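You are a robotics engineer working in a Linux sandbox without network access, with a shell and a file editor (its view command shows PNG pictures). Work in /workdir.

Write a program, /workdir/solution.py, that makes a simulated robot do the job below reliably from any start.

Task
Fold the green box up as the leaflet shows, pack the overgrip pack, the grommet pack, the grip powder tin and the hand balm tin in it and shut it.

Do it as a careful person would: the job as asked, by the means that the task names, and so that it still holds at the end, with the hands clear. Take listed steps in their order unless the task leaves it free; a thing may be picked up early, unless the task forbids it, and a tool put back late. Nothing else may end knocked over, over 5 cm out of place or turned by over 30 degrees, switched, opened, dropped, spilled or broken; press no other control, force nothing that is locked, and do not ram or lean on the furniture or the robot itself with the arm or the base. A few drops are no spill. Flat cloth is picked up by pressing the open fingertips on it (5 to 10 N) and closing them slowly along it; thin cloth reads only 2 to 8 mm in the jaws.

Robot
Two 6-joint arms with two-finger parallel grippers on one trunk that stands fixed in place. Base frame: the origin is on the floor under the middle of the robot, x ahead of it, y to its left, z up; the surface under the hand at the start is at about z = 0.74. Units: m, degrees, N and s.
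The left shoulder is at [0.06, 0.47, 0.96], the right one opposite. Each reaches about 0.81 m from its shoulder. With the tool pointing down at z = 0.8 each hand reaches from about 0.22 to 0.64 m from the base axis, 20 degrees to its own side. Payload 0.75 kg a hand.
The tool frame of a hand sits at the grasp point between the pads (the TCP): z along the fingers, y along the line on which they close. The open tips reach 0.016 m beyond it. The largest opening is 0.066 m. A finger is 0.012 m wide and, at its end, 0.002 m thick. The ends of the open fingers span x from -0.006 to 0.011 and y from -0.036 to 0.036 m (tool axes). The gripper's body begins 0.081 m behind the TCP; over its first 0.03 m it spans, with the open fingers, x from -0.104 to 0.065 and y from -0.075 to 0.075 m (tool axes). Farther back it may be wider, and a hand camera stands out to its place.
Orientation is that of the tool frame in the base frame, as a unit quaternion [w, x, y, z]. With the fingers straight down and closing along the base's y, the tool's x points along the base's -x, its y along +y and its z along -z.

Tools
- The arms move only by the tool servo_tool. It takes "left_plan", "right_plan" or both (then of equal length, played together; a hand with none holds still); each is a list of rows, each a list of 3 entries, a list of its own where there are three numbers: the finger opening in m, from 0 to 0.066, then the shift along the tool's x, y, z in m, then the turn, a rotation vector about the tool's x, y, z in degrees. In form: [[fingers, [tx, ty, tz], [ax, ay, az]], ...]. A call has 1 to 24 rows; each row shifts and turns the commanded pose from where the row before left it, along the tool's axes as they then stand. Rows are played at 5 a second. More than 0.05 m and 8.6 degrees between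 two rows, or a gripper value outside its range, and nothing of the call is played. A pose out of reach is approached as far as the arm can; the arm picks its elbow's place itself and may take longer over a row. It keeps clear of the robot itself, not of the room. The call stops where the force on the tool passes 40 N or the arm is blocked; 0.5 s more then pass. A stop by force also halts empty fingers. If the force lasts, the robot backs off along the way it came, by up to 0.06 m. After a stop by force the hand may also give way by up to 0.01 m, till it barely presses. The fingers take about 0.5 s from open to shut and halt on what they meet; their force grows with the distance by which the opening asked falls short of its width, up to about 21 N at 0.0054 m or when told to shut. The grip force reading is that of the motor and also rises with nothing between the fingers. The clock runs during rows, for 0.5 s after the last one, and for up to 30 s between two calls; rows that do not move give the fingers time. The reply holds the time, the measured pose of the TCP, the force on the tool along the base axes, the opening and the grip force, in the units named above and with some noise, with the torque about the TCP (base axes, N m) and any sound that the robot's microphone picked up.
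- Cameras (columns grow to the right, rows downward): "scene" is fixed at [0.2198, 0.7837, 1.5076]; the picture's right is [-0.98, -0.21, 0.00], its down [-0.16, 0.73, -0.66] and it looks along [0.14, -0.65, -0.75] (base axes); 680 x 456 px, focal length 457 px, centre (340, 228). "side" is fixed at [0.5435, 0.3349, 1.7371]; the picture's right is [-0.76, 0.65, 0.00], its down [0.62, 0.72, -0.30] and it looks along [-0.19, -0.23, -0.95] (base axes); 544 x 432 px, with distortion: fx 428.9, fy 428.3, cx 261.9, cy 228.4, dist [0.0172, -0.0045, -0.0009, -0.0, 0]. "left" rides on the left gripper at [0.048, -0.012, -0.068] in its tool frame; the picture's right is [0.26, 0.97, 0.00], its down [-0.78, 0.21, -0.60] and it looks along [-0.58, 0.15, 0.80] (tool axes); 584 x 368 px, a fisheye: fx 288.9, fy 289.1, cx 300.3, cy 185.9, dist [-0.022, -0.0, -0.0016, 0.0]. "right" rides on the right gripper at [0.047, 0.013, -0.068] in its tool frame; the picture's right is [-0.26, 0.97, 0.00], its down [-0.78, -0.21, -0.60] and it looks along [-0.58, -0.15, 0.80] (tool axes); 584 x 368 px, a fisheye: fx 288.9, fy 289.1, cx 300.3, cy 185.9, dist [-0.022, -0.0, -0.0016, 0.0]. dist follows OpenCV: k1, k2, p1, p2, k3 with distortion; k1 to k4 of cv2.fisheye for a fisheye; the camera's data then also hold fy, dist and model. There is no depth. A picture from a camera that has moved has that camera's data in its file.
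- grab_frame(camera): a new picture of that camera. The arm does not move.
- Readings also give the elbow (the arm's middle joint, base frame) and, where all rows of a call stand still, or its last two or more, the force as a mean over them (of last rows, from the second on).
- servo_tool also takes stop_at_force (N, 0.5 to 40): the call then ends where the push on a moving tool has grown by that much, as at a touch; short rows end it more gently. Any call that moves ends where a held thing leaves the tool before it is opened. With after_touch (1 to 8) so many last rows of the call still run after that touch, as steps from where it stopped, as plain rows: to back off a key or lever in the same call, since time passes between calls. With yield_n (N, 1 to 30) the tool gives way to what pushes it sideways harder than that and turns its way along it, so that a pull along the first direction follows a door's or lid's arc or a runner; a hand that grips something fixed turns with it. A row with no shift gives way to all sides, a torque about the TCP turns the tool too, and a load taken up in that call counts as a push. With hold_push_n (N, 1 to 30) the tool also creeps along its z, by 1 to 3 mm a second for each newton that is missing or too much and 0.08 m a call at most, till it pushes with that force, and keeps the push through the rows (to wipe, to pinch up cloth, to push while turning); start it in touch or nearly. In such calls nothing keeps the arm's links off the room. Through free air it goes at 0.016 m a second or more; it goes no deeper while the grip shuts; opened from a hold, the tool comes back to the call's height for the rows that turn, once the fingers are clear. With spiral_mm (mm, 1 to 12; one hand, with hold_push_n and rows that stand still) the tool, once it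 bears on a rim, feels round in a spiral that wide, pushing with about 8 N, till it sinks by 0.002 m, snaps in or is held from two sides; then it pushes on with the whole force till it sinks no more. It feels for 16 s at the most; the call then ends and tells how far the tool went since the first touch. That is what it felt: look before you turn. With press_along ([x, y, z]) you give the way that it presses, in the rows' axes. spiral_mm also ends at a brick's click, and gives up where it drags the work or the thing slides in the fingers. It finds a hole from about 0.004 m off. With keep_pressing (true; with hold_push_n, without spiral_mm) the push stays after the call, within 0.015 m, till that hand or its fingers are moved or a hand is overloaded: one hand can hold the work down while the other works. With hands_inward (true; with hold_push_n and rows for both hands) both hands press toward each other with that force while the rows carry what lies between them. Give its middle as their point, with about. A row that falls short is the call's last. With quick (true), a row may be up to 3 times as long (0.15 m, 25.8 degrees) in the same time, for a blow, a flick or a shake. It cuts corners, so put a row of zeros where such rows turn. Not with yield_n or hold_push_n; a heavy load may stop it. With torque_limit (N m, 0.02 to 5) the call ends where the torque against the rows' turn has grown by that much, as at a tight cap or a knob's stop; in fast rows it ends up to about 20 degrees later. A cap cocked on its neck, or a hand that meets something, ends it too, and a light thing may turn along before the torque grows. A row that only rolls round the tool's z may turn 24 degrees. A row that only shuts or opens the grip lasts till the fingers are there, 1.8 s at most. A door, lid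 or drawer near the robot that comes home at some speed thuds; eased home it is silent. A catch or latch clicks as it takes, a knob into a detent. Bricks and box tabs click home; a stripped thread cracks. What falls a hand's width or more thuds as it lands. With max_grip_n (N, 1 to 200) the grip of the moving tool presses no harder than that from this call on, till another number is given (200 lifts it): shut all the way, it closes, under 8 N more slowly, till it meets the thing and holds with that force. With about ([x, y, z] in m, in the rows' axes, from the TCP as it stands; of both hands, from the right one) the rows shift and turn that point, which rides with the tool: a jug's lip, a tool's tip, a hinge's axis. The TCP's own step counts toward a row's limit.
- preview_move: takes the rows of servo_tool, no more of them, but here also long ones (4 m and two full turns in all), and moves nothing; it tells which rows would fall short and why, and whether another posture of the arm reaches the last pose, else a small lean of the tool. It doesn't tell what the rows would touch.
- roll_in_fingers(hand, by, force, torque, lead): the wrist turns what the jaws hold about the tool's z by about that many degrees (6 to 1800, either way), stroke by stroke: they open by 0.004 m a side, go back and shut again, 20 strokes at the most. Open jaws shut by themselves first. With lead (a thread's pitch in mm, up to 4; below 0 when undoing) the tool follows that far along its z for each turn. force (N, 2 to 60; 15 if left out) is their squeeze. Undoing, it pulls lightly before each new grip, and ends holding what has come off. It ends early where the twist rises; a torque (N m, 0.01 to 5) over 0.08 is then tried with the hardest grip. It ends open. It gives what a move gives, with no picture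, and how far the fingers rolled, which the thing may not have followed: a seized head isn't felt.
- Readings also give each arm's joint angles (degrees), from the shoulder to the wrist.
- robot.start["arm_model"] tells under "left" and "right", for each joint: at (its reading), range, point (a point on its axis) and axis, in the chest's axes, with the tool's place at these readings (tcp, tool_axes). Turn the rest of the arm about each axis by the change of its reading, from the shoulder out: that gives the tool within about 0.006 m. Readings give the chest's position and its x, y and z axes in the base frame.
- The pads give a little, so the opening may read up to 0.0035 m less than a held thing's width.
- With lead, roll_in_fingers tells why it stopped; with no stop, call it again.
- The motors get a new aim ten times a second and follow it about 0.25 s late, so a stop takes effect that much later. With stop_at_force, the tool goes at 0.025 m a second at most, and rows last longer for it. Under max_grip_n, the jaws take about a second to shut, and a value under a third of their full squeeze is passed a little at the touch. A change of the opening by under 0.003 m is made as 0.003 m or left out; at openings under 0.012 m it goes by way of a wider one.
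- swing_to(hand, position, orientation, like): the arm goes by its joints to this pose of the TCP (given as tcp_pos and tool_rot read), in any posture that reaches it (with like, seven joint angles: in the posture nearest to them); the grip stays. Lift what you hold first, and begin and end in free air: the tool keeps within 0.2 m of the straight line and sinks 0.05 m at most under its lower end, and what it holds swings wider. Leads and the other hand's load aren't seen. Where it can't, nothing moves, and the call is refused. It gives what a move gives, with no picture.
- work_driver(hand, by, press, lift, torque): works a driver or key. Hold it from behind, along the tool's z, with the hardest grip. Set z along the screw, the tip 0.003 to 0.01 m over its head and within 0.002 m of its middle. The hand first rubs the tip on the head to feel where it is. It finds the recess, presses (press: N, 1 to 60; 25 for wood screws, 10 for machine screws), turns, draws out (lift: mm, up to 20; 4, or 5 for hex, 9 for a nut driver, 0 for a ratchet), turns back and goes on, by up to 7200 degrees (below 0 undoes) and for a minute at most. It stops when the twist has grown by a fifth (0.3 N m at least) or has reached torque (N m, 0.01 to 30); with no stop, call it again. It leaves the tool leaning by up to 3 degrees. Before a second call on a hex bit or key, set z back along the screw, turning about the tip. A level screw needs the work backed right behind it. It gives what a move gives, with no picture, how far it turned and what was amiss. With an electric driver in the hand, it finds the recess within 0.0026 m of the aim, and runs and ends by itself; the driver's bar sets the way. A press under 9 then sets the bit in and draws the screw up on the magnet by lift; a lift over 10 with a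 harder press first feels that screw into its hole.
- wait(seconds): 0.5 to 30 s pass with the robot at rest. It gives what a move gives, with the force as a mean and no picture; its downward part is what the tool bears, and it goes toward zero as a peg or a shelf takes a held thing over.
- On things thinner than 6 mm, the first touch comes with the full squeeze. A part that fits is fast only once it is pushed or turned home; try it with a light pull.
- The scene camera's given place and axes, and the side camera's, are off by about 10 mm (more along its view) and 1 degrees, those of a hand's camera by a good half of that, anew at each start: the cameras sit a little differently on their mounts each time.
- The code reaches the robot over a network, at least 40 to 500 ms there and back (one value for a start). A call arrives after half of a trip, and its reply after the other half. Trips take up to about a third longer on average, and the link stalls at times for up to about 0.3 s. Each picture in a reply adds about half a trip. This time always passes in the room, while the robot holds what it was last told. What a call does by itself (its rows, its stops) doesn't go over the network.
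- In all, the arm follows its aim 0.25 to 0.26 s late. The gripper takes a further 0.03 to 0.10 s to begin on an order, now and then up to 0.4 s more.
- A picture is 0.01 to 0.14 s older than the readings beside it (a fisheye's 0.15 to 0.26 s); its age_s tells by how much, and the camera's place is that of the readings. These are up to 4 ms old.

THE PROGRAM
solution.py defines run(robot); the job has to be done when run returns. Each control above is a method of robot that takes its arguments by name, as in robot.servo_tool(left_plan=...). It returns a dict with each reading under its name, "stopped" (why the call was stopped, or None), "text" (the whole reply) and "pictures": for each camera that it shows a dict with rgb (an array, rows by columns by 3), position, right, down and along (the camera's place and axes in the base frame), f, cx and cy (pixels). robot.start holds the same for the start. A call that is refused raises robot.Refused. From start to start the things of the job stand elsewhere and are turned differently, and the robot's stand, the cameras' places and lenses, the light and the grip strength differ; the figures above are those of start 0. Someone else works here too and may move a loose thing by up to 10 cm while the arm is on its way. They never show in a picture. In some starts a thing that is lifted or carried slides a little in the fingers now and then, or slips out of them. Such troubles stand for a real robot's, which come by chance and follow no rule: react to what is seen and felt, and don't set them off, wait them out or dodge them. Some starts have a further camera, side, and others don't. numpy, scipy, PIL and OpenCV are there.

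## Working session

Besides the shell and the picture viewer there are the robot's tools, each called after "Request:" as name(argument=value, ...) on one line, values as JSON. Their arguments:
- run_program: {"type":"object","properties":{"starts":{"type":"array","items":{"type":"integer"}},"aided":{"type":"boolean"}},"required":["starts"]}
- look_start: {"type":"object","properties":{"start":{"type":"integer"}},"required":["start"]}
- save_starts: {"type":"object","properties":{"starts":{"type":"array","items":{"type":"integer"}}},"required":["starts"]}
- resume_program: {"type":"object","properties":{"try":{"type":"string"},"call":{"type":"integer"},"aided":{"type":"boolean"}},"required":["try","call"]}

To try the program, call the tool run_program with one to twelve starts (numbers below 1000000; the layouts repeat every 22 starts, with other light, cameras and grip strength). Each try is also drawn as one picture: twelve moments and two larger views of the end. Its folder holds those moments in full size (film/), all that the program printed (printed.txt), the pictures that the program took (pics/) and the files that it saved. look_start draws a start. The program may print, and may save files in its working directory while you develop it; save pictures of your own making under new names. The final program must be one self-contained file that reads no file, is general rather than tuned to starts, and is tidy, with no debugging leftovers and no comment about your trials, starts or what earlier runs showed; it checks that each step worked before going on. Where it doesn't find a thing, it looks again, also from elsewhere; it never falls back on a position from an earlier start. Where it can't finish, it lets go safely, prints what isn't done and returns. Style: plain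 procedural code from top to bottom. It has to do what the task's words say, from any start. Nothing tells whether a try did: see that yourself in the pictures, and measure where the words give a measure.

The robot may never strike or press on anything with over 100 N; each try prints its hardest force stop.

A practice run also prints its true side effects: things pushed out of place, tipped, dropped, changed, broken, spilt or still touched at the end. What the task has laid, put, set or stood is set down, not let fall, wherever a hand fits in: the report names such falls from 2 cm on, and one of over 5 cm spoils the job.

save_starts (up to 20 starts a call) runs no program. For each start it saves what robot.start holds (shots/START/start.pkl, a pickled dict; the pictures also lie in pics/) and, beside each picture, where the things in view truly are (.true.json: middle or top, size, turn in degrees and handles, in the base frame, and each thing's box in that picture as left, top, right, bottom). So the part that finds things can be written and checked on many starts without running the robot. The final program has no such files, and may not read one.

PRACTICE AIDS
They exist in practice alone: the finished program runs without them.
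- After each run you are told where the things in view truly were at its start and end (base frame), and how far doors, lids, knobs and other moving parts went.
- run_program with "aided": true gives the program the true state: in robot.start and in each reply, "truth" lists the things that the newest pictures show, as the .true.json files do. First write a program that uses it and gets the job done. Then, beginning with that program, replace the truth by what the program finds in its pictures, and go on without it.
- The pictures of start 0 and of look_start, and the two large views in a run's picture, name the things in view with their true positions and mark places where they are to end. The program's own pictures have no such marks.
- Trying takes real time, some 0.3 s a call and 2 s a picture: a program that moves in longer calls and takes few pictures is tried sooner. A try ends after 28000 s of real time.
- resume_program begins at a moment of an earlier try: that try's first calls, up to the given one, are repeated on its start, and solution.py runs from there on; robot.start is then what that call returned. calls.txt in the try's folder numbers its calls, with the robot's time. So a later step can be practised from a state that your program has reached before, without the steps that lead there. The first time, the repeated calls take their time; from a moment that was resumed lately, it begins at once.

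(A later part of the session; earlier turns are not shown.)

Request:
run_program(starts=[131,132,133,134,135,136,137,138,139,140,141,142], aided=true)

```text
start 131: the program ran to its end; ended at 1791 s after 795 calls; force stops 1, the hardest at 40 N; side effects: none; picture: runs/064_start131/film.png
truly, at the start (base frame, m): green box middle [0.317, 0.144, 0.741], turned -12.0 degrees; overgrip pack middle [0.441, -0.254, 0.758], turned -167.0 degrees; green box inside top [0.317, 0.146, 0.743], turned -12.0 degrees; grommet pack middle [0.364, -0.272, 0.758], turned -167.0 degrees; grip powder tin middle [0.419, -0.151, 0.758], turned -167.0 degrees; hand balm tin middle [0.341, -0.17, 0.758], turned -167.0 degrees; goods board middle [0.392, -0.209, 0.746], turned -167.0 degrees; green box front wall middle [0.295, 0.043, 0.741], turned to -0.0 degrees (shut 90.0, open 0.0); green box wall top middle [0.288, 0.014, 0.741], turned to -0.0 degrees (shut 90.0, open 0.0); red t-shirt middle [0.667, -0.394, 0.772], its own corners (two of the hem, then the upper outer ends) [[0.746, -0.39, 0.741], [0.674, -0.398, 0.741], [0.618, -0.296, 0.741], [0.722, -0.471, 0.741]], the middle of its top edge [0.583, -0.372, 0.745], 21% lying open; green box inner wall middle [0.282, -0.014, 0.741], turned to -0.0 degrees (shut 90.0, open 0.0); green box left front ear middle [0.184, 0.069, 0.741], turned to -0.0 degrees (shut 90.0, open 0.0); green box right front ear middle [0.405, 0.02, 0.741], turned to -0.0 degrees (shut 90.0, open 0.0); green box left side middle [0.206, 0.169, 0.741], turned to -0.0 degrees (shut 90.0, open 0.0); green box right side middle [0.427, 0.12, 0.741], turned to -0.0 degrees (shut 90.0, open 0.0); green box back wall middle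 [0.339, 0.245, 0.741], turned to -0.0 degrees (shut 90.0, open 0.0)
truly, at the end (base frame, m): green box middle [0.366, 0.105, 0.741], turned -9.0 degrees; green box inside top [0.366, 0.106, 0.743], turned -9.0 degrees; goods board middle [0.392, -0.209, 0.746], turned -167.0 degrees; green box lid middle [0.367, 0.112, 0.791], turned to 94.8 degrees (shut 90.0, open 0.0); green box wall top middle [0.355, 0.032, 0.795], turned to 78.9 degrees (shut 90.0, open 0.0); green box front wall middle [0.355, 0.029, 0.768], turned to 89.6 degrees (shut 90.0, open 0.0); green box left lid wing middle [0.288, 0.121, 0.771], turned to 95.6 degrees (shut 90.0, open 0.0); green box left side middle [0.281, 0.117, 0.768], turned to 91.4 degrees (shut 90.0, open 0.0); green box inner wall middle [0.356, 0.036, 0.77], turned to 100.2 degrees (shut 90.0, open 0.0); green box lid flap middle [0.356, 0.04, 0.766], turned to 84.9 degrees (shut 90.0, open 0.0); green box back wall middle [0.378, 0.182, 0.768], turned to 87.8 degrees (shut 90.0, open 0.0); green box right lid wing middle [0.446, 0.097, 0.771], turned to 94.8 degrees (shut 90.0, open 0.0); green box right side middle [0.452, 0.092, 0.768], turned to 89.7 degrees (shut 90.0, open 0.0); box leaflet middle [0.67, 0.209, 0.873], turned -98.0 degrees; red t-shirt middle [0.667, -0.394, 0.772], its own corners (two of the hem, then the upper outer ends) [[0.746, -0.39, 0.741], [0.674, -0.398, 0.741], [0.618, -0.296, 0.741], [0.722, -0.471, 0.741]], the middle of its top edge [0.583, -0.372, 0.745], 21% lying open
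truly, parts that move: green box front wall turns from 90 (shut) to 0 (open) degrees: -0 at the start, -0.5 to 91.5 on the way, 89.6 at the end; green box wall top turns from 90 (shut) to 0 (open) degrees: -0 at the start, -0 to 81.5 on the way, 78.9 at the end; green box inner wall turns from 90 (shut) to 0 (open) degrees: -0 at the start, -0 to 124.3 on the way, 100.2 at the end; green box left front ear turns from 90 (shut) to 0 (open) degrees: -0 at the start, -24.6 to 146 on the way, 89.6 at the end; green box right front ear turns from 90 (shut) to 0 (open) degrees: -0 at the start, -20.9 to 145.5 on the way, 89.6 at the end; green box left side turns from 90 (shut) to 0 (open) degrees: -0 at the start, -0 to 147 on the way, 91.4 at the end; green box right side turns from 90 (shut) to 0 (open) degrees: -0 at the start, -0 to 145.6 on the way, 89.7 at the end; green box back wall turns from 90 (shut) to 0 (open) degrees: -0 at the start, -0.8 to 90.4 on the way, 87.8 at the end
survey 50; fold_sides 180; fold_ears 326; inner 393; lock_front 434; fold_lid_flaps 626; pack 744; shut_lid 795; DONE

start 132: the program ran to its end; ended at 1398 s after 737 calls; force stops 0; side effects: none; picture: runs/064_start132/film.png
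truly, at the start (base frame, m): green box middle [0.35, 0.233, 0.741], turned -27.0 degrees; overgrip pack middle [0.346, -0.09, 0.758], turned -2.0 degrees; green box inside top [0.35, 0.234, 0.743], turned -27.0 degrees; grommet pack middle [0.426, -0.092, 0.758], turned -2.0 degrees; grip powder tin middle [0.342, -0.195, 0.758], turned -2.0 degrees; hand balm tin middle [0.422, -0.197, 0.758], turned -2.0 degrees; goods board middle [0.383, -0.146, 0.746], turned -2.0 degrees; green box front wall middle [0.303, 0.141, 0.741], turned to -0.0 degrees (shut 90.0, open 0.0); green box wall top middle [0.289, 0.114, 0.741], turned to -0.0 degrees (shut 90.0, open 0.0); green box inner wall middle [0.276, 0.088, 0.741], turned to -0.0 degrees (shut 90.0, open 0.0); green box right front ear middle [0.404, 0.09, 0.741], turned to -0.0 degrees (shut 90.0, open 0.0); green box right side middle [0.451, 0.182, 0.741], turned to -0.0 degrees (shut 90.0, open 0.0); green box left front ear middle [0.202, 0.193, 0.741], turned to -0.0 degrees (shut 90.0, open 0.0); green box left side middle [0.249, 0.284, 0.741], turned to -0.0 degrees (shut 90.0, open 0.0); green box back wall middle [0.396, 0.325, 0.741], turned to -0.0 degrees (shut 90.0, open 0.0); green box right back ear middle [0.497, 0.273, 0.741], turned to 0.0 degrees (shut 90.0, open 0.0)
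truly, at the end (base frame, m): green box middle [0.363, 0.099, 0.741], turned -8.0 degrees; green box inside top [0.364, 0.101, 0.743], turned -8.0 degrees; goods board middle [0.383, -0.146, 0.746], turned -2.0 degrees; green box wall top middle [0.353, 0.027, 0.795], turned to 78.2 degrees (shut 90.0, open 0.0); green box lid middle [0.364, 0.106, 0.791], turned to 94.8 degrees (shut 90.0, open 0.0); green box front wall middle [0.352, 0.023, 0.768], turned to 89.6 degrees (shut 90.0, open 0.0); green box inner wall middle [0.353, 0.03, 0.77], turned to 100.9 degrees (shut 90.0, open 0.0); green box left lid wing middle [0.285, 0.116, 0.771], turned to 94.5 degrees (shut 90.0, open 0.0); green box left side middle [0.278, 0.112, 0.768], turned to 90.9 degrees (shut 90.0, open 0.0); green box back wall middle [0.375, 0.176, 0.768], turned to 87.8 degrees (shut 90.0, open 0.0); green box right lid wing middle [0.444, 0.092, 0.771], turned to 94.3 degrees (shut 90.0, open 0.0); green box right side middle [0.449, 0.087, 0.768], turned to 89.7 degrees (shut 90.0, open 0.0); red t-shirt middle [0.617, -0.344, 0.772], its own corners (two of the hem, then the upper outer ends) [[0.696, -0.34, 0.741], [0.624, -0.348, 0.741], [0.568, -0.246, 0.741], [0.672, -0.421, 0.741]], the middle of its top edge [0.533, -0.322, 0.745], 21% lying open; box leaflet middle [0.64, 0.123, 0.873], turned -102.0 degrees
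truly, parts that move: green box front wall turns from 90 (shut) to 0 (open) degrees: -0 at the start, -0.1 to 93.3 on the way, 89.6 at the end; green box wall top turns from 90 (shut) to 0 (open) degrees: -0 at the start, -0 to 80.2 on the way, 78.2 at the end; green box inner wall turns from 90 (shut) to 0 (open) degrees: -0 at the start, -0 to 124 on the way, 100.9 at the end; green box right front ear turns from 90 (shut) to 0 (open) degrees: -0 at the start, -17 to 146 on the way, 89.6 at the end; green box right side turns from 90 (shut) to 0 (open) degrees: -0 at the start, -0 to 144.1 on the way, 89.7 at the end; green box left front ear turns from 90 (shut) to 0 (open) degrees: -0 at the start, -19.6 to 146.4 on the way, 89.6 at the end; green box left side turns from 90 (shut) to 0 (open) degrees: -0 at the start, -0 to 145.1 on the way, 90.9 at the end; green box back wall turns from 90 (shut) to 0 (open) degrees: -0 at the start, -0.7 to 90.4 on the way, 87.8 at the end
survey 50; fold_sides 157; fold_ears 281; inner 335; lock_front 375; fold_lid_flaps 568; pack 686; shut_lid 737; DONE

start 133: the program ran to its end; ended at 1435 s after 748 calls; force stops 0; side effects: none; picture: runs/064_start133/film.png
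truly, at the start (base frame, m): green box middle [0.375, 0.03, 0.741], turned 4.0 degrees; overgrip pack middle [0.418, -0.375, 0.758], turned 148.0 degrees; green box inside top [0.374, 0.032, 0.743], turned 4.0 degrees; grommet pack middle [0.35, -0.332, 0.758], turned 148.0 degrees; grip powder tin middle [0.475, -0.287, 0.758], turned 148.0 degrees; hand balm tin middle [0.407, -0.244, 0.758], turned 148.0 degrees; green box left side middle [0.262, 0.022, 0.741], turned to -0.0 degrees (shut 90.0, open 0.0); green box left front ear middle [0.269, -0.08, 0.741], turned to -0.0 degrees (shut 90.0, open 0.0); green box front wall middle [0.382, -0.073, 0.741], turned to -0.0 degrees (shut 90.0, open 0.0); green box left back ear middle [0.255, 0.125, 0.741], turned to 0.0 degrees (shut 90.0, open 0.0); green box wall top middle [0.384, -0.103, 0.741], turned to -0.0 degrees (shut 90.0, open 0.0); green box back wall middle [0.367, 0.133, 0.741], turned to -0.0 degrees (shut 90.0, open 0.0); green box inner wall middle [0.386, -0.132, 0.741], turned to -0.0 degrees (shut 90.0, open 0.0); goods board middle [0.415, -0.308, 0.746], turned 148.0 degrees; green box right side middle [0.487, 0.038, 0.741], turned to -0.0 degrees (shut 90.0, open 0.0); green box right front ear middle [0.494, -0.064, 0.741], turned to -0.0 degrees (shut 90.0, open 0.0)
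truly, at the end (base frame, m): green box middle [0.362, 0.098, 0.741], turned -6.0 degrees; green box inside top [0.362, 0.1, 0.743], turned -6.0 degrees; green box lid middle [0.363, 0.105, 0.791], turned to 94.6 degrees (shut 90.0, open 0.0); goods board middle [0.415, -0.308, 0.746], turned 148.0 degrees; green box wall top middle [0.354, 0.025, 0.795], turned to 78.4 degrees (shut 90.0, open 0.0); green box front wall middle [0.354, 0.022, 0.768], turned to 89.6 degrees (shut 90.0, open 0.0); green box left lid wing middle [0.283, 0.112, 0.771], turned to 95.4 degrees (shut 90.0, open 0.0); green box inner wall middle [0.354, 0.029, 0.77], turned to 100.7 degrees (shut 90.0, open 0.0); green box left side middle [0.276, 0.108, 0.768], turned to 90.9 degrees (shut 90.0, open 0.0); green box back wall middle [0.37, 0.176, 0.768], turned to 87.8 degrees (shut 90.0, open 0.0); green box right lid wing middle [0.443, 0.094, 0.771], turned to 93.8 degrees (shut 90.0, open 0.0); green box right side middle [0.448, 0.089, 0.768], turned to 89.7 degrees (shut 90.0, open 0.0); box leaflet middle [0.674, 0.179, 0.873], turned -93.0 degrees
truly, parts that move: green box left side turns from 90 (shut) to 0 (open) degrees: -0 at the start, -0 to 146.7 on the way, 90.9 at the end; green box left front ear turns from 90 (shut) to 0 (open) degrees: -0 at the start, -23.7 to 147.3 on the way, 89.6 at the end; green box front wall turns from 90 (shut) to 0 (open) degrees: -0 at the start, -0.1 to 91.7 on the way, 89.6 at the end; green box left back ear turns from 90 (shut) to 0 (open) degrees: 0 at the start, -24 to 149.1 on the way, 89.5 at the end; green box wall top turns from 90 (shut) to 0 (open) degrees: -0 at the start, -0 to 80.5 on the way, 78.4 at the end; green box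 back wall turns from 90 (shut) to 0 (open) degrees: -0 at the start, -0.9 to 90.4 on the way, 87.8 at the end; green box inner wall turns from 90 (shut) to 0 (open) degrees: -0 at the start, -0 to 123.3 on the way, 100.7 at the end; green box right side turns from 90 (shut) to 0 (open) degrees: -0 at the start, -0 to 145.6 on the way, 89.7 at the end
survey 50; fold_sides 167; fold_ears 301; inner 368; lock_front 409; fold_lid_flaps 569; pack 697; shut_lid 748; DONE

start 134: the program ran to its end; ended at 1586 s after 869 calls; force stops 3, the hardest at 44 N; side effects: none; picture: runs/064_start134/film.png
truly, at the start (base frame, m): green box middle [0.409, 0.314, 0.741], turned 8.0 degrees; overgrip pack middle [0.39, -0.138, 0.758], turned 153.0 degrees; green box inside top [0.409, 0.316, 0.743], turned 8.0 degrees; grommet pack middle [0.318, -0.102, 0.758], turned 153.0 degrees; grip powder tin middle [0.439, -0.045, 0.758], turned 153.0 degrees; hand balm tin middle [0.367, -0.009, 0.758], turned 153.0 degrees; goods board middle [0.38, -0.072, 0.746], turned 153.0 degrees; green box left side middle [0.297, 0.298, 0.741], turned to -0.0 degrees (shut 90.0, open 0.0); green box back wall middle [0.394, 0.416, 0.741], turned to -0.0 degrees (shut 90.0, open 0.0); green box left back ear middle [0.282, 0.399, 0.741], turned to 0.0 degrees (shut 90.0, open 0.0); green box front wall middle [0.424, 0.212, 0.741], turned to -0.0 degrees (shut 90.0, open 0.0); green box left front ear middle [0.312, 0.196, 0.741], turned to -0.0 degrees (shut 90.0, open 0.0); green box wall top middle [0.429, 0.183, 0.741], turned to -0.0 degrees (shut 90.0, open 0.0); green box right side middle [0.521, 0.331, 0.741], turned to -0.0 degrees (shut 90.0, open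 0.0); green box inner wall middle [0.433, 0.153, 0.741], turned to -0.0 degrees (shut 90.0, open 0.0); green box right back ear middle [0.506, 0.432, 0.741], turned to 0.0 degrees (shut 90.0, open 0.0)
truly, at the end (base frame, m): green box middle [0.38, 0.145, 0.741], turned -10.0 degrees; overgrip pack middle [0.36, 0.185, 0.753], turned -100.0 degrees; green box inside top [0.38, 0.146, 0.743], turned -10.0 degrees; grommet pack middle [0.418, 0.18, 0.753], turned -99.0 degrees; grip powder tin middle [0.409, 0.129, 0.753], turned 173.0 degrees; hand balm tin middle [0.35, 0.138, 0.763], turned 173.0 degrees; green box wall top middle [0.367, 0.072, 0.795], turned to 83.9 degrees (shut 90.0, open 0.0); green box left front ear middle [0.31, 0.082, 0.768], turned to 89.6 degrees (shut 90.0, open 0.0); green box inner wall middle [0.368, 0.076, 0.769], turned to 95.3 degrees (shut 90.0, open 0.0); green box front wall middle [0.366, 0.069, 0.768], turned to 89.5 degrees (shut 90.0, open 0.0); green box left side middle [0.294, 0.16, 0.768], turned to 89.2 degrees (shut 90.0, open 0.0); green box left back ear middle [0.337, 0.229, 0.768], turned to 85.2 degrees (shut 90.0, open 0.0); green box right side middle [0.466, 0.129, 0.768], turned to 89.0 degrees (shut 90.0, open 0.0); green box right back ear middle [0.45, 0.209, 0.769], turned to 85.0 degrees (shut 90.0, open 0.0); green box back wall middle [0.398, 0.246, 0.742], turned to 0.0 degrees (shut 90.0, open 0.0); green box left lid wing middle [0.337, 0.36, 0.762], turned to 94.7 degrees (shut 90.0, open 0.0)
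truly, parts that move: green box left side turns from 90 (shut) to 0 (open) degrees: -0 at the start, -0 to 146.3 on the way, 89.2 at the end; green box back wall turns from 90 (shut) to 0 (open) degrees: -0 at the start, -0.4 to 0.1 on the way, 0 at the end; green box left back ear turns from 90 (shut) to 0 (open) degrees: 0 at the start, -23.2 to 148.5 on the way, 85.2 at the end; green box front wall turns from 90 (shut) to 0 (open) degrees: -0 at the start, -2.7 to 91.1 on the way, 89.5 at the end; green box left front ear turns from 90 (shut) to 0 (open) degrees: -0 at the start, -23 to 145.6 on the way, 89.6 at the end; green box wall top turns from 90 (shut) to 0 (open) degrees: -0 at the start, -0 to 96.6 on the way, 83.9 at the end; green box right side turns from 90 (shut) to 0 (open) degrees: -0 at the start, -0 to 144.3 on the way, 89 at the end; green box inner wall turns from 90 (shut) to 0 (open) degrees: -0 at the start, -0 to 109.5 on the way, 95.3 at the end
survey 50; fold_sides 201; fold_ears 325; inner 427; lock_front 465; fold_lid_flaps 647; tion.py", line 1445, in pack
    stow(name)
    ~~~~^^^^^^
  File "solution.py", line 1438, in stow
    raise RuntimeError(f"the {name} does not go in")
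RuntimeError: the hand balm tin does not go in

start 135: the program ran to its end; ended at 1512 s after 754 calls; force stops 0; side effects: none; picture: runs/064_start135/film.png
truly, at the start (base frame, m): green box middle [0.34, 0.171, 0.741], turned -3.0 degrees; overgrip pack middle [0.483, -0.219, 0.758], turned -129.0 degrees; green box inside top [0.34, 0.173, 0.743], turned -3.0 degrees; grommet pack middle [0.433, -0.281, 0.758], turned -129.0 degrees; grip powder tin middle [0.404, -0.151, 0.758], turned -129.0 degrees; hand balm tin middle [0.353, -0.213, 0.758], turned -129.0 degrees; goods board middle [0.417, -0.214, 0.746], turned -129.0 degrees; green box front wall middle [0.334, 0.068, 0.741], turned to -0.0 degrees (shut 90.0, open 0.0); green box wall top middle [0.332, 0.038, 0.741], turned to -0.0 degrees (shut 90.0, open 0.0); green box inner wall middle [0.331, 0.009, 0.741], turned to -0.0 degrees (shut 90.0, open 0.0); green box right front ear middle [0.447, 0.062, 0.741], turned to -0.0 degrees (shut 90.0, open 0.0); green box left front ear middle [0.221, 0.075, 0.741], turned to -0.0 degrees (shut 90.0, open 0.0); green box right side middle [0.453, 0.165, 0.741], turned to -0.0 degrees (shut 90.0, open 0.0); green box left side middle [0.227, 0.177, 0.741], turned to -0.0 degrees (shut 90.0, open 0.0); green box back wall middle [0.345, 0.274, 0.741], turned to -0.0 degrees (shut 90.0, open 0.0); green box right back ear middle [0.458, 0.267, 0.741], turned to 0.0 degrees (shut 90.0, open 0.0)
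truly, at the end (base frame, m): green box middle [0.36, 0.096, 0.741], turned -3.0 degrees; green box inside top [0.36, 0.098, 0.743], turned -3.0 degrees; goods board middle [0.417, -0.214, 0.746], turned -129.0 degrees; green box wall top middle [0.356, 0.023, 0.794], turned to 90.9 degrees (shut 90.0, open 0.0); green box lid middle [0.36, 0.103, 0.791], turned to 94.8 degrees (shut 90.0, open 0.0); green box front wall middle [0.356, 0.02, 0.768], turned to 89.5 degrees (shut 90.0, open 0.0); green box inner wall middle [0.356, 0.027, 0.768], turned to 88.3 degrees (shut 90.0, open 0.0); green box left lid wing middle [0.28, 0.105, 0.771], turned to 95.5 degrees (shut 90.0, open 0.0); green box lid flap middle [0.357, 0.031, 0.766], turned to 84.9 degrees (shut 90.0, open 0.0); green box left side middle [0.274, 0.101, 0.768], turned to 91.4 degrees (shut 90.0, open 0.0); green box back wall middle [0.364, 0.174, 0.768], turned to 87.8 degrees (shut 90.0, open 0.0); green box right side middle [0.447, 0.092, 0.768], turned to 89.7 degrees (shut 90.0, open 0.0); box leaflet middle [0.66, 0.228, 0.873], turned -88.0 degrees; red t-shirt middle [0.667, -0.394, 0.772], its own corners (two of the hem, then the upper outer ends) [[0.746, -0.389, 0.741], [0.674, -0.398, 0.741], [0.618, -0.296, 0.741], [0.722, -0.471, 0.741]], the middle of its top edge [0.583, -0.372, 0.745], 21% lying open
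truly, parts that move: green box front wall turns from 90 (shut) to 0 (open) degrees: -0 at the start, -0.1 to 90.7 on the way, 89.5 at the end; green box wall top turns from 90 (shut) to 0 (open) degrees: -0 at the start, -0.1 to 97.7 on the way, 90.9 at the end; green box inner wall turns from 90 (shut) to 0 (open) degrees: -0 at the start, -1.2 to 109.8 on the way, 88.3 at the end; green box right front ear turns from 90 (shut) to 0 (open) degrees: -0 at the start, -17.2 to 144.7 on the way, 89.6 at the end; green box left front ear turns from 90 (shut) to 0 (open) degrees: -0 at the start, -23.1 to 148.6 on the way, 89.6 at the end; green box right side turns from 90 (shut) to 0 (open) degrees: -0 at the start, -0 to 144.1 on the way, 89.7 at the end; green box left side turns from 90 (shut) to 0 (open) degrees: -0 at the start, -0 to 146.3 on the way, 91.4 at the end; green box back wall turns from 90 (shut) to 0 (open) degrees: -0 at the start, -1.2 to 90.5 on the way, 87.8 at the end
survey 50; fold_sides 156; fold_ears 290; inner 357; lock_front 409; fold_lid_flaps 580; pack 703; shut_lid 754; DONE

start 136: the program ran to its end; ended at 1680 s after 813 calls; force stops 0; side effects: none; picture: runs/064_start136/film.png
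truly, at the start (base frame, m): green box middle [0.35, 0.266, 0.741], turned 9.0 degrees; overgrip pack middle [0.391, -0.137, 0.758], turned -170.0 degrees; green box inside top [0.35, 0.268, 0.743], turned 9.0 degrees; grommet pack middle [0.312, -0.151, 0.758], turned -170.0 degrees; grip powder tin middle [0.375, -0.033, 0.758], turned -170.0 degrees; hand balm tin middle [0.297, -0.047, 0.758], turned -170.0 degrees; goods board middle [0.344, -0.089, 0.746], turned -170.0 degrees; green box right side middle [0.462, 0.284, 0.741], turned to -0.0 degrees (shut 90.0, open 0.0); green box right back ear middle [0.445, 0.385, 0.741], turned to 0.0 degrees (shut 90.0, open 0.0); green box back wall middle [0.334, 0.368, 0.741], turned to -0.0 degrees (shut 90.0, open 0.0); green box right front ear middle [0.478, 0.183, 0.741], turned to -0.0 degrees (shut 90.0, open 0.0); green box front wall middle [0.366, 0.164, 0.741], turned to -0.0 degrees (shut 90.0, open 0.0); green box wall top middle [0.371, 0.135, 0.741], turned to -0.0 degrees (shut 90.0, open 0.0); green box inner wall middle [0.376, 0.106, 0.741], turned to -0.0 degrees (shut 90.0, open 0.0); green box left side middle [0.238, 0.248, 0.741], turned to -0.0 degrees (shut 90.0, open 0.0); green box left back ear middle [0.222, 0.35, 0.741], turned to 0.0 degrees (shut 90.0, open 0.0)
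truly, at the end (base frame, m): green box middle [0.363, 0.122, 0.741], turned -5.0 degrees; green box inside top [0.364, 0.124, 0.743], turned -5.0 degrees; goods board middle [0.344, -0.09, 0.746], turned -170.0 degrees; green box lid middle [0.364, 0.127, 0.791], turned to 92.8 degrees (shut 90.0, open 0.0); green box wall top middle [0.357, 0.049, 0.795], turned to 78.9 degrees (shut 90.0, open 0.0); green box left lid wing middle [0.284, 0.132, 0.771], turned to 95.4 degrees (shut 90.0, open 0.0); green box left side middle [0.278, 0.129, 0.768], turned to 91.4 degrees (shut 90.0, open 0.0); green box front wall middle [0.357, 0.046, 0.768], turned to 89.6 degrees (shut 90.0, open 0.0); green box inner wall middle [0.358, 0.053, 0.77], turned to 100.2 degrees (shut 90.0, open 0.0); green box lid flap middle [0.358, 0.056, 0.766], turned to 87.3 degrees (shut 90.0, open 0.0); green box back wall middle [0.37, 0.199, 0.768], turned to 89.8 degrees (shut 90.0, open 0.0); green box right side middle [0.45, 0.115, 0.768], turned to 89.5 degrees (shut 90.0, open 0.0); red t-shirt middle [0.667, -0.294, 0.772], its own corners (two of the hem, then the upper outer ends) [[0.746, -0.29, 0.741], [0.674, -0.298, 0.741], [0.618, -0.196, 0.741], [0.722, -0.371, 0.741]], the middle of its top edge [0.583, -0.272, 0.745], 21% lying open
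truly, parts that move: green box right side turns from 90 (shut) to 0 (open) degrees: -0 at the start, -0 to 146.6 on the way, 89.5 at the end; green box right back ear turns from 90 (shut) to 0 (open) degrees: 0 at the start, -23.8 to 147.6 on the way, 89.6 at the end; green box back wall turns from 90 (shut) to 0 (open) degrees: -0 at the start, -0.4 to 90.4 on the way, 89.8 at the end; green box right front ear turns from 90 (shut) to 0 (open) degrees: -0 at the start, -23.5 to 145.9 on the way, 89.6 at the end; green box front wall turns from 90 (shut) to 0 (open) degrees: -0 at the start, -1 to 90.6 on the way, 89.6 at the end; green box wall top turns from 90 (shut) to 0 (open) degrees: -0 at the start, -0 to 80.5 on the way, 78.9 at the end; green box inner wall turns from 90 (shut) to 0 (open) degrees: -0 at the start, -0 to 117.8 on the way, 100.2 at the end; green box left side turns from 90 (shut) to 0 (open) degrees: -0 at the start, -0 to 147.4 on the way, 91.4 at the end
survey 50; fold_sides 169; fold_ears 303; inner 370; lock_front 407; fold_lid_flaps 644; pack 762; shut_lid 813; DONE

start 137: the program ran to its end; ended at 1709 s after 752 calls; force stops 0; side effects: none; picture: runs/064_start137/film.png
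truly, at the start (base frame, m): green box middle [0.482, 0.247, 0.741], turned 5.0 degrees; overgrip pack middle [0.579, -0.022, 0.758], turned -86.0 degrees; green box inside top [0.482, 0.249, 0.743], turned 5.0 degrees; grommet pack middle [0.584, -0.102, 0.758], turned -86.0 degrees; grip powder tin middle [0.474, -0.026, 0.758], turned -86.0 degrees; hand balm tin middle [0.479, -0.106, 0.758], turned -86.0 degrees; goods board middle [0.527, -0.063, 0.746], turned -86.0 degrees; green box left side middle [0.369, 0.237, 0.741], turned to -0.0 degrees (shut 90.0, open 0.0); green box left front ear middle [0.379, 0.135, 0.741], turned to -0.0 degrees (shut 90.0, open 0.0); green box inner wall middle [0.497, 0.085, 0.741], turned to -0.0 degrees (shut 90.0, open 0.0); green box left back ear middle [0.36, 0.339, 0.741], turned to 0.0 degrees (shut 90.0, open 0.0); green box wall top middle [0.494, 0.115, 0.741], turned to -0.0 degrees (shut 90.0, open 0.0); green box back wall middle [0.472, 0.35, 0.741], turned to -0.0 degrees (shut 90.0, open 0.0); green box front wall middle [0.491, 0.144, 0.741], turned to -0.0 degrees (shut 90.0, open 0.0); green box left lid wing middle [0.361, 0.442, 0.741], turned to 0.0 degrees (shut 90.0, open 0.0); green box lid middle [0.463, 0.448, 0.741], turned to 0.0 degrees (shut 90.0, open 0.0)
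truly, at the end (base frame, m): green box middle [0.37, 0.093, 0.741], turned -7.0 degrees; green box inside top [0.37, 0.095, 0.743], turned -7.0 degrees; green box wall top middle [0.361, 0.02, 0.795], turned to 89.9 degrees (shut 90.0, open 0.0); green box lid middle [0.371, 0.1, 0.791], turned to 94.9 degrees (shut 90.0, open 0.0); green box front wall middle [0.361, 0.017, 0.768], turned to 89.5 degrees (shut 90.0, open 0.0); green box inner wall middle [0.362, 0.024, 0.768], turned to 89.4 degrees (shut 90.0, open 0.0); green box left lid wing middle [0.291, 0.108, 0.771], turned to 93.8 degrees (shut 90.0, open 0.0); green box lid flap middle [0.362, 0.029, 0.766], turned to 84.9 degrees (shut 90.0, open 0.0); green box left side middle [0.285, 0.104, 0.768], turned to 91.4 degrees (shut 90.0, open 0.0); green box back wall middle [0.38, 0.17, 0.768], turned to 87.8 degrees (shut 90.0, open 0.0); green box right lid wing middle [0.452, 0.088, 0.771], turned to 89.4 degrees (shut 90.0, open 0.0); goods board middle [0.527, -0.064, 0.746], turned -86.0 degrees; green box right side middle [0.456, 0.083, 0.768], turned to 89.7 degrees (shut 90.0, open 0.0); red t-shirt middle [0.717, -0.294, 0.772], its own corners (two of the hem, then the upper outer ends) [[0.796, -0.29, 0.741], [0.724, -0.298, 0.741], [0.668, -0.196, 0.741], [0.772, -0.371, 0.741]], the middle of its top edge [0.633, -0.272, 0.745], 21% lying open
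truly, parts that move: green box left side turns from 90 (shut) to 0 (open) degrees: -0 at the start, -0 to 146.5 on the way, 91.4 at the end; green box left front ear turns from 90 (shut) to 0 (open) degrees: -0 at the start, -23.4 to 144.9 on the way, 89.6 at the end; green box inner wall turns from 90 (shut) to 0 (open) degrees: -0 at the start, -0 to 109.6 on the way, 89.4 at the end; green box left back ear turns from 90 (shut) to 0 (open) degrees: 0 at the start, -23.7 to 150.1 on the way, 89.5 at the end; green box wall top turns from 90 (shut) to 0 (open) degrees: -0 at the start, -0 to 96.2 on the way, 89.9 at the end; green box back wall turns from 90 (shut) to 0 (open) degrees: -0 at the start, -1.2 to 90.4 on the way, 87.8 at the end; green box front wall turns from 90 (shut) to 0 (open) degrees: -0 at the start, -1.4 to 91.1 on the way, 89.5 at the end; green box left lid wing turns from 90 (shut) to 0 (open) degrees: 0 at the start, 0 to 160.5 on the way, 93.8 at the end
survey 50; fold_sides 168; fold_ears 292; inner 359; lock_front 401; fold_lid_flaps 593; pack 701; shut_lid 752; DONE

start 138: the program ran to its end; ended at 1541 s after 785 calls; force stops 2, the hardest at 40 N; side effects: none; picture: runs/064_start138/film.png
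truly, at the start (base frame, m): green box middle [0.374, 0.199, 0.741], turned 10.0 degrees; overgrip pack middle [0.413, -0.219, 0.758], turned 180.0 degrees; green box inside top [0.374, 0.201, 0.743], turned 10.0 degrees; grommet pack middle [0.333, -0.219, 0.758], turned 180.0 degrees; grip powder tin middle [0.415, -0.114, 0.758], turned 180.0 degrees; hand balm tin middle [0.335, -0.114, 0.758], turned 180.0 degrees; green box front wall middle [0.391, 0.097, 0.741], turned to -0.0 degrees (shut 90.0, open 0.0); green box left front ear middle [0.28, 0.079, 0.741], turned to -0.0 degrees (shut 90.0, open 0.0); green box wall top middle [0.396, 0.068, 0.741], turned to -0.0 degrees (shut 90.0, open 0.0); green box left side middle [0.263, 0.18, 0.741], turned to -0.0 degrees (shut 90.0, open 0.0); green box inner wall middle [0.401, 0.039, 0.741], turned to -0.0 degrees (shut 90.0, open 0.0); green box right front ear middle [0.503, 0.117, 0.741], turned to -0.0 degrees (shut 90.0, open 0.0); green box right side middle [0.486, 0.218, 0.741], turned to -0.0 degrees (shut 90.0, open 0.0); green box left back ear middle [0.246, 0.282, 0.741], turned to 0.0 degrees (shut 90.0, open 0.0); green box back wall middle [0.357, 0.301, 0.741], turned to -0.0 degrees (shut 90.0, open 0.0); goods board middle [0.375, -0.164, 0.746], turned 180.0 degrees
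truly, at the end (base frame, m): green box middle [0.357, 0.094, 0.741], turned -7.0 degrees; green box inside top [0.358, 0.095, 0.743], turned -7.0 degrees; goods board middle [0.375, -0.164, 0.746], turned 180.0 degrees; green box wall top middle [0.349, 0.021, 0.795], turned to 88.5 degrees (shut 90.0, open 0.0); green box lid middle [0.358, 0.1, 0.791], turned to 94.4 degrees (shut 90.0, open 0.0); green box front wall middle [0.348, 0.017, 0.768], turned to 89.5 degrees (shut 90.0, open 0.0); green box inner wall middle [0.349, 0.024, 0.769], turned to 90.8 degrees (shut 90.0, open 0.0); green box left lid wing middle [0.278, 0.107, 0.771], turned to 95.3 degrees (shut 90.0, open 0.0); green box left side middle [0.272, 0.104, 0.768], turned to 91.4 degrees (shut 90.0, open 0.0); green box back wall middle [0.367, 0.17, 0.768], turned to 88.3 degrees (shut 90.0, open 0.0); green box right lid wing middle [0.437, 0.088, 0.771], turned to 96.0 degrees (shut 90.0, open 0.0); green box right side middle [0.443, 0.083, 0.768], turned to 89.7 degrees (shut 90.0, open 0.0); red t-shirt middle [0.717, -0.344, 0.772], its own corners (two of the hem, then the upper outer ends) [[0.796, -0.34, 0.741], [0.724, -0.348, 0.741], [0.668, -0.246, 0.741], [0.772, -0.421, 0.741]], the middle of its top edge [0.633, -0.322, 0.745], 21% lying open
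truly, parts that move: green box front wall turns from 90 (shut) to 0 (open) degrees: -0 at the start, -0.1 to 91.1 on the way, 89.5 at the end; green box left front ear turns from 90 (shut) to 0 (open) degrees: -0 at the start, -22.6 to 145.2 on the way, 89.6 at the end; green box wall top turns from 90 (shut) to 0 (open) degrees: -0 at the start, -0.1 to 97.7 on the way, 88.5 at the end; green box left side turns from 90 (shut) to 0 (open) degrees: -0 at the start, -0 to 146.2 on the way, 91.4 at the end; green box inner wall turns from 90 (shut) to 0 (open) degrees: -0 at the start, -1.3 to 109.7 on the way, 90.8 at the end; green box right front ear turns from 90 (shut) to 0 (open) degrees: -0 at the start, -18.5 to 145.3 on the way, 89.6 at the end; green box right side turns from 90 (shut) to 0 (open) degrees: -0 at the start, -0 to 144.7 on the way, 89.7 at the end; green box left back ear turns from 90 (shut) to 0 (open) degrees: 0 at the start, -22.8 to 149.2 on the way, 89.6 at the end
survey 50; fold_sides 202; fold_ears 325; inner 414; lock_front 456; fold_lid_flaps 616; pack 734; shut_lid 785; DONE

start 139: the program ran to its end; ended at 1164 s after 568 calls; force stops 4, the hardest at 41 N; side effects: none; picture: runs/064_start139/film.png
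truly, at the start (base frame, m): green box middle [0.358, 0.238, 0.741], turned -7.0 degrees; overgrip pack middle [0.419, -0.044, 0.758], turned -65.0 degrees; green box inside top [0.358, 0.24, 0.743], turned -7.0 degrees; grommet pack middle [0.454, -0.116, 0.758], turned -65.0 degrees; grip powder tin middle [0.324, -0.087, 0.758], turned -65.0 degrees; hand balm tin middle [0.358, -0.159, 0.758], turned -65.0 degrees; green box front wall middle [0.345, 0.136, 0.741], turned to -0.0 degrees (shut 90.0, open 0.0); green box wall top middle [0.341, 0.106, 0.741], turned to -0.0 degrees (shut 90.0, open 0.0); green box right side middle [0.47, 0.224, 0.741], turned to -0.0 degrees (shut 90.0, open 0.0); green box left side middle [0.246, 0.253, 0.741], turned to -0.0 degrees (shut 90.0, open 0.0); green box right front ear middle [0.457, 0.122, 0.741], turned to -0.0 degrees (shut 90.0, open 0.0); green box inner wall middle [0.337, 0.077, 0.741], turned to -0.0 degrees (shut 90.0, open 0.0); green box left front ear middle [0.233, 0.151, 0.741], turned to -0.0 degrees (shut 90.0, open 0.0); green box back wall middle [0.371, 0.341, 0.741], turned to -0.0 degrees (shut 90.0, open 0.0); goods board middle [0.386, -0.102, 0.746], turned -65.0 degrees; green box right back ear middle [0.483, 0.326, 0.741], turned to 0.0 degrees (shut 90.0, open 0.0)
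truly, at the end (base frame, m): green box middle [0.351, 0.207, 0.742], turned -9.0 degrees; overgrip pack middle [0.419, -0.044, 0.758], turned -65.0 degrees; green box inside top [0.352, 0.209, 0.743], turned -9.0 degrees; grommet pack middle [0.454, -0.116, 0.758], turned -65.0 degrees; grip powder tin middle [0.324, -0.087, 0.758], turned -65.0 degrees; hand balm tin middle [0.358, -0.159, 0.758], turned -65.0 degrees; green box inner wall middle [0.336, 0.108, 0.8], turned to 80.1 degrees (shut 90.0, open 0.0); green box right front ear middle [0.399, 0.122, 0.771], turned to 82.3 degrees (shut 90.0, open 0.0); green box wall top middle [0.333, 0.09, 0.779], turned to 16.9 degrees (shut 90.0, open 0.0); green box front wall middle [0.337, 0.111, 0.759], turned to 41.3 degrees (shut 90.0, open 0.0); green box left front ear middle [0.281, 0.142, 0.77], turned to 87.5 degrees (shut 90.0, open 0.0); green box right side middle [0.439, 0.193, 0.768], turned to 84.9 degrees (shut 90.0, open 0.0); green box left side middle [0.264, 0.22, 0.768], turned to 85.6 degrees (shut 90.0, open 0.0); green box right back ear middle [0.422, 0.273, 0.771], turned to 85.1 degrees (shut 90.0, open 0.0); green box left back ear middle [0.304, 0.291, 0.77], turned to 84.9 degrees (shut 90.0, open 0.0); goods board middle [0.386, -0.102, 0.746], turned -65.0 degrees
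truly, parts that move: green box front wall turns from 90 (shut) to 0 (open) degrees: -0 at the start, -0.3 to 91.3 on the way, 41.3 at the end; green box wall top turns from 90 (shut) to 0 (open) degrees: -0 at the start, -0.1 to 37.4 on the way, 16.9 at the end; green box right side turns from 90 (shut) to 0 (open) degrees: -0 at the start, -0 to 143.5 on the way, 84.9 at the end; green box left side turns from 90 (shut) to 0 (open) degrees: -0 at the start, -0 to 145.3 on the way, 85.6 at the end; green box right front ear turns from 90 (shut) to 0 (open) degrees: -0 at the start, -15.3 to 145.3 on the way, 82.3 at the end; green box inner wall turns from 90 (shut) to 0 (open) degrees: -0 at the start, -0 to 135.6 on the way, 80.1 at the end; green box left front ear turns from 90 (shut) to 0 (open) degrees: -0 at the start, -20.1 to 150 on the way, 87.5 at the end; green box back wall turns from 90 (shut) to 0 (open) degrees: -0 at the start, -2.9 to 0.2 on the way, -0.1 at the end
survey 50; fold_sides 168; fold_ears 302; inner 393; inner 430; inner 467; inner 504; inner 541; ", line 1687, in run
    f(); save(f.__name__)
    ~^^
  File "solution.py", line 1318, in lock_front
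    raise RuntimeError("the front wall does not lock")
RuntimeError: the front wall does not lock

start 140: the program ran to its end; ended at 1484 s after 799 calls; force stops 1, the hardest at 40 N; side effects: none; picture: runs/064_start140/film.png
truly, at the start (base frame, m): green box middle [0.438, 0.247, 0.741], turned -18.0 degrees; overgrip pack middle [0.357, -0.071, 0.758], turned -25.0 degrees; green box inside top [0.439, 0.249, 0.743], turned -18.0 degrees; grommet pack middle [0.43, -0.105, 0.758], turned -25.0 degrees; grip powder tin middle [0.311, -0.165, 0.758], turned -25.0 degrees; hand balm tin middle [0.384, -0.199, 0.758], turned -25.0 degrees; green box left front ear middle [0.299, 0.184, 0.741], turned to -0.0 degrees (shut 90.0, open 0.0); green box front wall middle [0.407, 0.149, 0.741], turned to -0.0 degrees (shut 90.0, open 0.0); green box wall top middle [0.398, 0.121, 0.741], turned to -0.0 degrees (shut 90.0, open 0.0); green box inner wall middle [0.389, 0.092, 0.741], turned to 0.0 degrees (shut 90.0, open 0.0); goods board middle [0.369, -0.137, 0.746], turned -25.0 degrees; green box left side middle [0.33, 0.282, 0.741], turned to -0.0 degrees (shut 90.0, open 0.0); green box right front ear middle [0.515, 0.115, 0.741], turned to -0.0 degrees (shut 90.0, open 0.0); green box left back ear middle [0.362, 0.379, 0.741], turned to 0.0 degrees (shut 90.0, open 0.0); green box back wall middle [0.47, 0.346, 0.741], turned to -0.0 degrees (shut 90.0, open 0.0); green box right side middle [0.546, 0.213, 0.741], turned to -0.0 degrees (shut 90.0, open 0.0)
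truly, at the end (base frame, m): green box middle [0.354, 0.098, 0.741], turned -8.0 degrees; green box inside top [0.354, 0.099, 0.743], turned -8.0 degrees; goods board middle [0.369, -0.137, 0.746], turned -25.0 degrees; green box wall top middle [0.343, 0.025, 0.795], turned to 89.0 degrees (shut 90.0, open 0.0); green box lid middle [0.355, 0.105, 0.791], turned to 94.8 degrees (shut 90.0, open 0.0); green box front wall middle [0.343, 0.022, 0.768], turned to 89.5 degrees (shut 90.0, open 0.0); green box left lid wing middle [0.275, 0.114, 0.771], turned to 94.8 degrees (shut 90.0, open 0.0); green box inner wall middle [0.344, 0.029, 0.768], turned to 90.2 degrees (shut 90.0, open 0.0); green box left side middle [0.269, 0.11, 0.768], turned to 91.4 degrees (shut 90.0, open 0.0); green box back wall middle [0.365, 0.174, 0.768], turned to 87.8 degrees (shut 90.0, open 0.0); green box right side middle [0.439, 0.085, 0.768], turned to 89.7 degrees (shut 90.0, open 0.0); red t-shirt middle [0.667, -0.294, 0.772], its own corners (two of the hem, then the upper outer ends) [[0.746, -0.29, 0.741], [0.674, -0.298, 0.741], [0.618, -0.196, 0.741], [0.722, -0.371, 0.741]], the middle of its top edge [0.583, -0.272, 0.745], 21% lying open
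truly, parts that move: green box left front ear turns from 90 (shut) to 0 (open) degrees: -0 at the start, -23.8 to 146.3 on the way, 89.6 at the end; green box front wall turns from 90 (shut) to 0 (open) degrees: -0 at the start, -0.1 to 91 on the way, 89.5 at the end; green box wall top turns from 90 (shut) to 0 (open) degrees: -0 at the start, -0 to 97.6 on the way, 89 at the end; green box inner wall turns from 90 (shut) to 0 (open) degrees: 0 at the start, -1.3 to 109.7 on the way, 90.2 at the end; green box left side turns from 90 (shut) to 0 (open) degrees: -0 at the start, -0 to 146.7 on the way, 91.4 at the end; green box right front ear turns from 90 (shut) to 0 (open) degrees: -0 at the start, -21.5 to 146 on the way, 89.6 at the end; green box left back ear turns from 90 (shut) to 0 (open) degrees: 0 at the start, -24 to 149.5 on the way, 89.5 at the end; green box back wall turns from 90 (shut) to 0 (open) degrees: -0 at the start, -1 to 90.2 on the way, 87.8 at the end
survey 50; fold_sides 194; fold_ears 328; inner 417; lock_front 459; fold_lid_flaps 630; pack 748; shut_lid 799; DONE

start 141: the program ran to its end; ended at 1590 s after 809 calls; force stops 0; side effects: none; picture: runs/064_start141/film.png
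truly, at the start (base frame, m): green box middle [0.366, 0.074, 0.741], turned 22.0 degrees; overgrip pack middle [0.386, -0.213, 0.758], turned -83.0 degrees; green box inside top [0.366, 0.075, 0.743], turned 22.0 degrees; grommet pack middle [0.396, -0.292, 0.758], turned -83.0 degrees; grip powder tin middle [0.282, -0.224, 0.758], turned -83.0 degrees; hand balm tin middle [0.291, -0.303, 0.758], turned -83.0 degrees; green box front wall middle [0.405, -0.022, 0.741], turned to -0.0 degrees (shut 90.0, open 0.0); green box left side middle [0.261, 0.031, 0.741], turned to -0.0 degrees (shut 90.0, open 0.0); green box wall top middle [0.417, -0.05, 0.741], turned to -0.0 degrees (shut 90.0, open 0.0); green box left front ear middle [0.3, -0.064, 0.741], turned to -0.0 degrees (shut 90.0, open 0.0); goods board middle [0.336, -0.257, 0.746], turned -83.0 degrees; green box inner wall middle [0.428, -0.077, 0.741], turned to -0.0 degrees (shut 90.0, open 0.0); green box back wall middle [0.327, 0.169, 0.741], turned to -0.0 degrees (shut 90.0, open 0.0); green box right side middle [0.471, 0.116, 0.741], turned to -0.0 degrees (shut 90.0, open 0.0); green box right front ear middle [0.51, 0.021, 0.741], turned to -0.0 degrees (shut 90.0, open 0.0); green box left back ear middle [0.223, 0.126, 0.741], turned to 0.0 degrees (shut 90.0, open 0.0)
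truly, at the end (base frame, m): green box middle [0.361, 0.1, 0.741], turned -8.0 degrees; green box inside top [0.361, 0.101, 0.743], turned -8.0 degrees; goods board middle [0.336, -0.257, 0.746], turned -83.0 degrees; green box wall top middle [0.351, 0.027, 0.795], turned to 79.8 degrees (shut 90.0, open 0.0); green box lid middle [0.362, 0.106, 0.791], turned to 93.8 degrees (shut 90.0, open 0.0); green box front wall middle [0.35, 0.024, 0.768], turned to 89.6 degrees (shut 90.0, open 0.0); green box inner wall middle [0.351, 0.031, 0.77], turned to 99.3 degrees (shut 90.0, open 0.0); green box left lid wing middle [0.283, 0.115, 0.771], turned to 95.9 degrees (shut 90.0, open 0.0); green box left side middle [0.276, 0.112, 0.768], turned to 91.4 degrees (shut 90.0, open 0.0); green box lid flap middle [0.352, 0.035, 0.766], turned to 86.2 degrees (shut 90.0, open 0.0); green box back wall middle [0.372, 0.176, 0.768], turned to 88.8 degrees (shut 90.0, open 0.0); green box right lid wing middle [0.441, 0.092, 0.771], turned to 94.4 degrees (shut 90.0, open 0.0); green box right side middle [0.447, 0.087, 0.768], turned to 89.6 degrees (shut 90.0, open 0.0); box leaflet middle [0.674, 0.042, 0.873], turned -94.0 degrees; red t-shirt middle [0.667, -0.444, 0.772], its own corners (two of the hem, then the upper outer ends) [[0.746, -0.44, 0.741], [0.674, -0.448, 0.741], [0.618, -0.346, 0.741], [0.722, -0.521, 0.741]], the middle of its top edge [0.583, -0.422, 0.745], 21% lying open
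truly, parts that move: green box front wall turns from 90 (shut) to 0 (open) degrees: -0 at the start, -0.3 to 90.8 on the way, 89.6 at the end; green box left side turns from 90 (shut) to 0 (open) degrees: -0 at the start, -0 to 145.4 on the way, 91.4 at the end; green box wall top turns from 90 (shut) to 0 (open) degrees: -0 at the start, -0.1 to 82.6 on the way, 79.8 at the end; green box left front ear turns from 90 (shut) to 0 (open) degrees: -0 at the start, -20.4 to 145.8 on the way, 89.6 at the end; green box inner wall turns from 90 (shut) to 0 (open) degrees: -0 at the start, -0 to 123.2 on the way, 99.3 at the end; green box back wall turns from 90 (shut) to 0 (open) degrees: -0 at the start, -1 to 90.4 on the way, 88.8 at the end; green box right side turns from 90 (shut) to 0 (open) degrees: -0 at the start, -0 to 143.5 on the way, 89.6 at the end; green box right front ear turns from 90 (shut) to 0 (open) degrees: -0 at the start, -15.1 to 145.5 on the way, 89.6 at the end
survey 50; fold_sides 169; fold_ears 292; inner 394; lock_front 437; fold_lid_flaps 640; pack 758; shut_lid 809; DONE

start 142: the program ran to its end; ended at 1440 s after 791 calls; force stops 2, the hardest at 48 N; side effects: none; picture: runs/064_start142/film.png
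truly, at the start (base frame, m): green box middle [0.402, 0.231, 0.741], turned 23.0 degrees; overgrip pack middle [0.436, -0.191, 0.758], turned 94.0 degrees; green box inside top [0.402, 0.233, 0.743], turned 23.0 degrees; grommet pack middle [0.43, -0.111, 0.758], turned 94.0 degrees; grip powder tin middle [0.541, -0.185, 0.758], turned 94.0 degrees; hand balm tin middle [0.535, -0.105, 0.758], turned 94.0 degrees; goods board middle [0.488, -0.149, 0.746], turned 94.0 degrees; green box left front ear middle [0.339, 0.092, 0.741], turned to -0.0 degrees (shut 90.0, open 0.0); green box left side middle [0.298, 0.187, 0.741], turned to -0.0 degrees (shut 90.0, open 0.0); green box inner wall middle [0.466, 0.082, 0.741], turned to -0.0 degrees (shut 90.0, open 0.0); green box front wall middle [0.443, 0.136, 0.741], turned to -0.0 degrees (shut 90.0, open 0.0); green box wall top middle [0.455, 0.109, 0.741], turned to -0.0 degrees (shut 90.0, open 0.0); green box left back ear middle [0.258, 0.281, 0.741], turned to 0.0 degrees (shut 90.0, open 0.0); green box back wall middle [0.362, 0.326, 0.741], turned to -0.0 degrees (shut 90.0, open 0.0); green box right front ear middle [0.546, 0.181, 0.741], turned to -0.0 degrees (shut 90.0, open 0.0); green box right side middle [0.506, 0.276, 0.741], turned to -0.0 degrees (shut 90.0, open 0.0)
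truly, at the end (base frame, m): green box middle [0.36, 0.094, 0.741], turned -6.0 degrees; green box inside top [0.36, 0.096, 0.743], turned -6.0 degrees; green box wall top middle [0.353, 0.021, 0.795], turned to 78.9 degrees (shut 90.0, open 0.0); goods board middle [0.488, -0.149, 0.746], turned 94.0 degrees; green box lid middle [0.361, 0.101, 0.791], turned to 94.8 degrees (shut 90.0, open 0.0); green box front wall middle [0.353, 0.018, 0.768], turned to 89.6 degrees (shut 90.0, open 0.0); green box inner wall middle [0.353, 0.025, 0.77], turned to 100.2 degrees (shut 90.0, open 0.0); green box left lid wing middle [0.281, 0.107, 0.771], turned to 95.5 degrees (shut 90.0, open 0.0); green box left side middle [0.275, 0.103, 0.768], turned to 91.4 degrees (shut 90.0, open 0.0); green box back wall middle [0.368, 0.171, 0.768], turned to 87.8 degrees (shut 90.0, open 0.0); green box right lid wing middle [0.44, 0.091, 0.771], turned to 95.0 degrees (shut 90.0, open 0.0); green box right side middle [0.446, 0.086, 0.768], turned to 89.7 degrees (shut 90.0, open 0.0); red t-shirt middle [0.717, -0.344, 0.772], its own corners (two of the hem, then the upper outer ends) [[0.796, -0.34, 0.741], [0.724, -0.348, 0.741], [0.668, -0.246, 0.741], [0.772, -0.421, 0.741]], the middle of its top edge [0.633, -0.322, 0.745], 21% lying open
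truly, parts that move: green box left front ear turns from 90 (shut) to 0 (open) degrees: -0 at the start, -23.1 to 145.7 on the way, 89.6 at the end; green box left side turns from 90 (shut) to 0 (open) degrees: -0 at the start, -0 to 146.4 on the way, 91.4 at the end; green box inner wall turns from 90 (shut) to 0 (open) degrees: -0 at the start, -0 to 123.6 on the way, 100.2 at the end; green box front wall turns from 90 (shut) to 0 (open) degrees: -0 at the start, -0.1 to 91 on the way, 89.6 at the end; green box wall top turns from 90 (shut) to 0 (open) degrees: -0 at the start, -0 to 81 on the way, 78.9 at the end; green box left back ear turns from 90 (shut) to 0 (open) degrees: 0 at the start, -23.4 to 148.9 on the way, 89.5 at the end; green box back wall turns from 90 (shut) to 0 (open) degrees: -0 at the start, -0.7 to 90.4 on the way, 87.8 at the end; green box right front ear turns from 90 (shut) to 0 (open) degrees: -0 at the start, -19.4 to 146.1 on the way, 89.6 at the end
survey 50; fold_sides 180; fold_ears 304; inner 371; lock_front 417; fold_lid_flaps 633; pack 740; shut_lid 791; DONE
```

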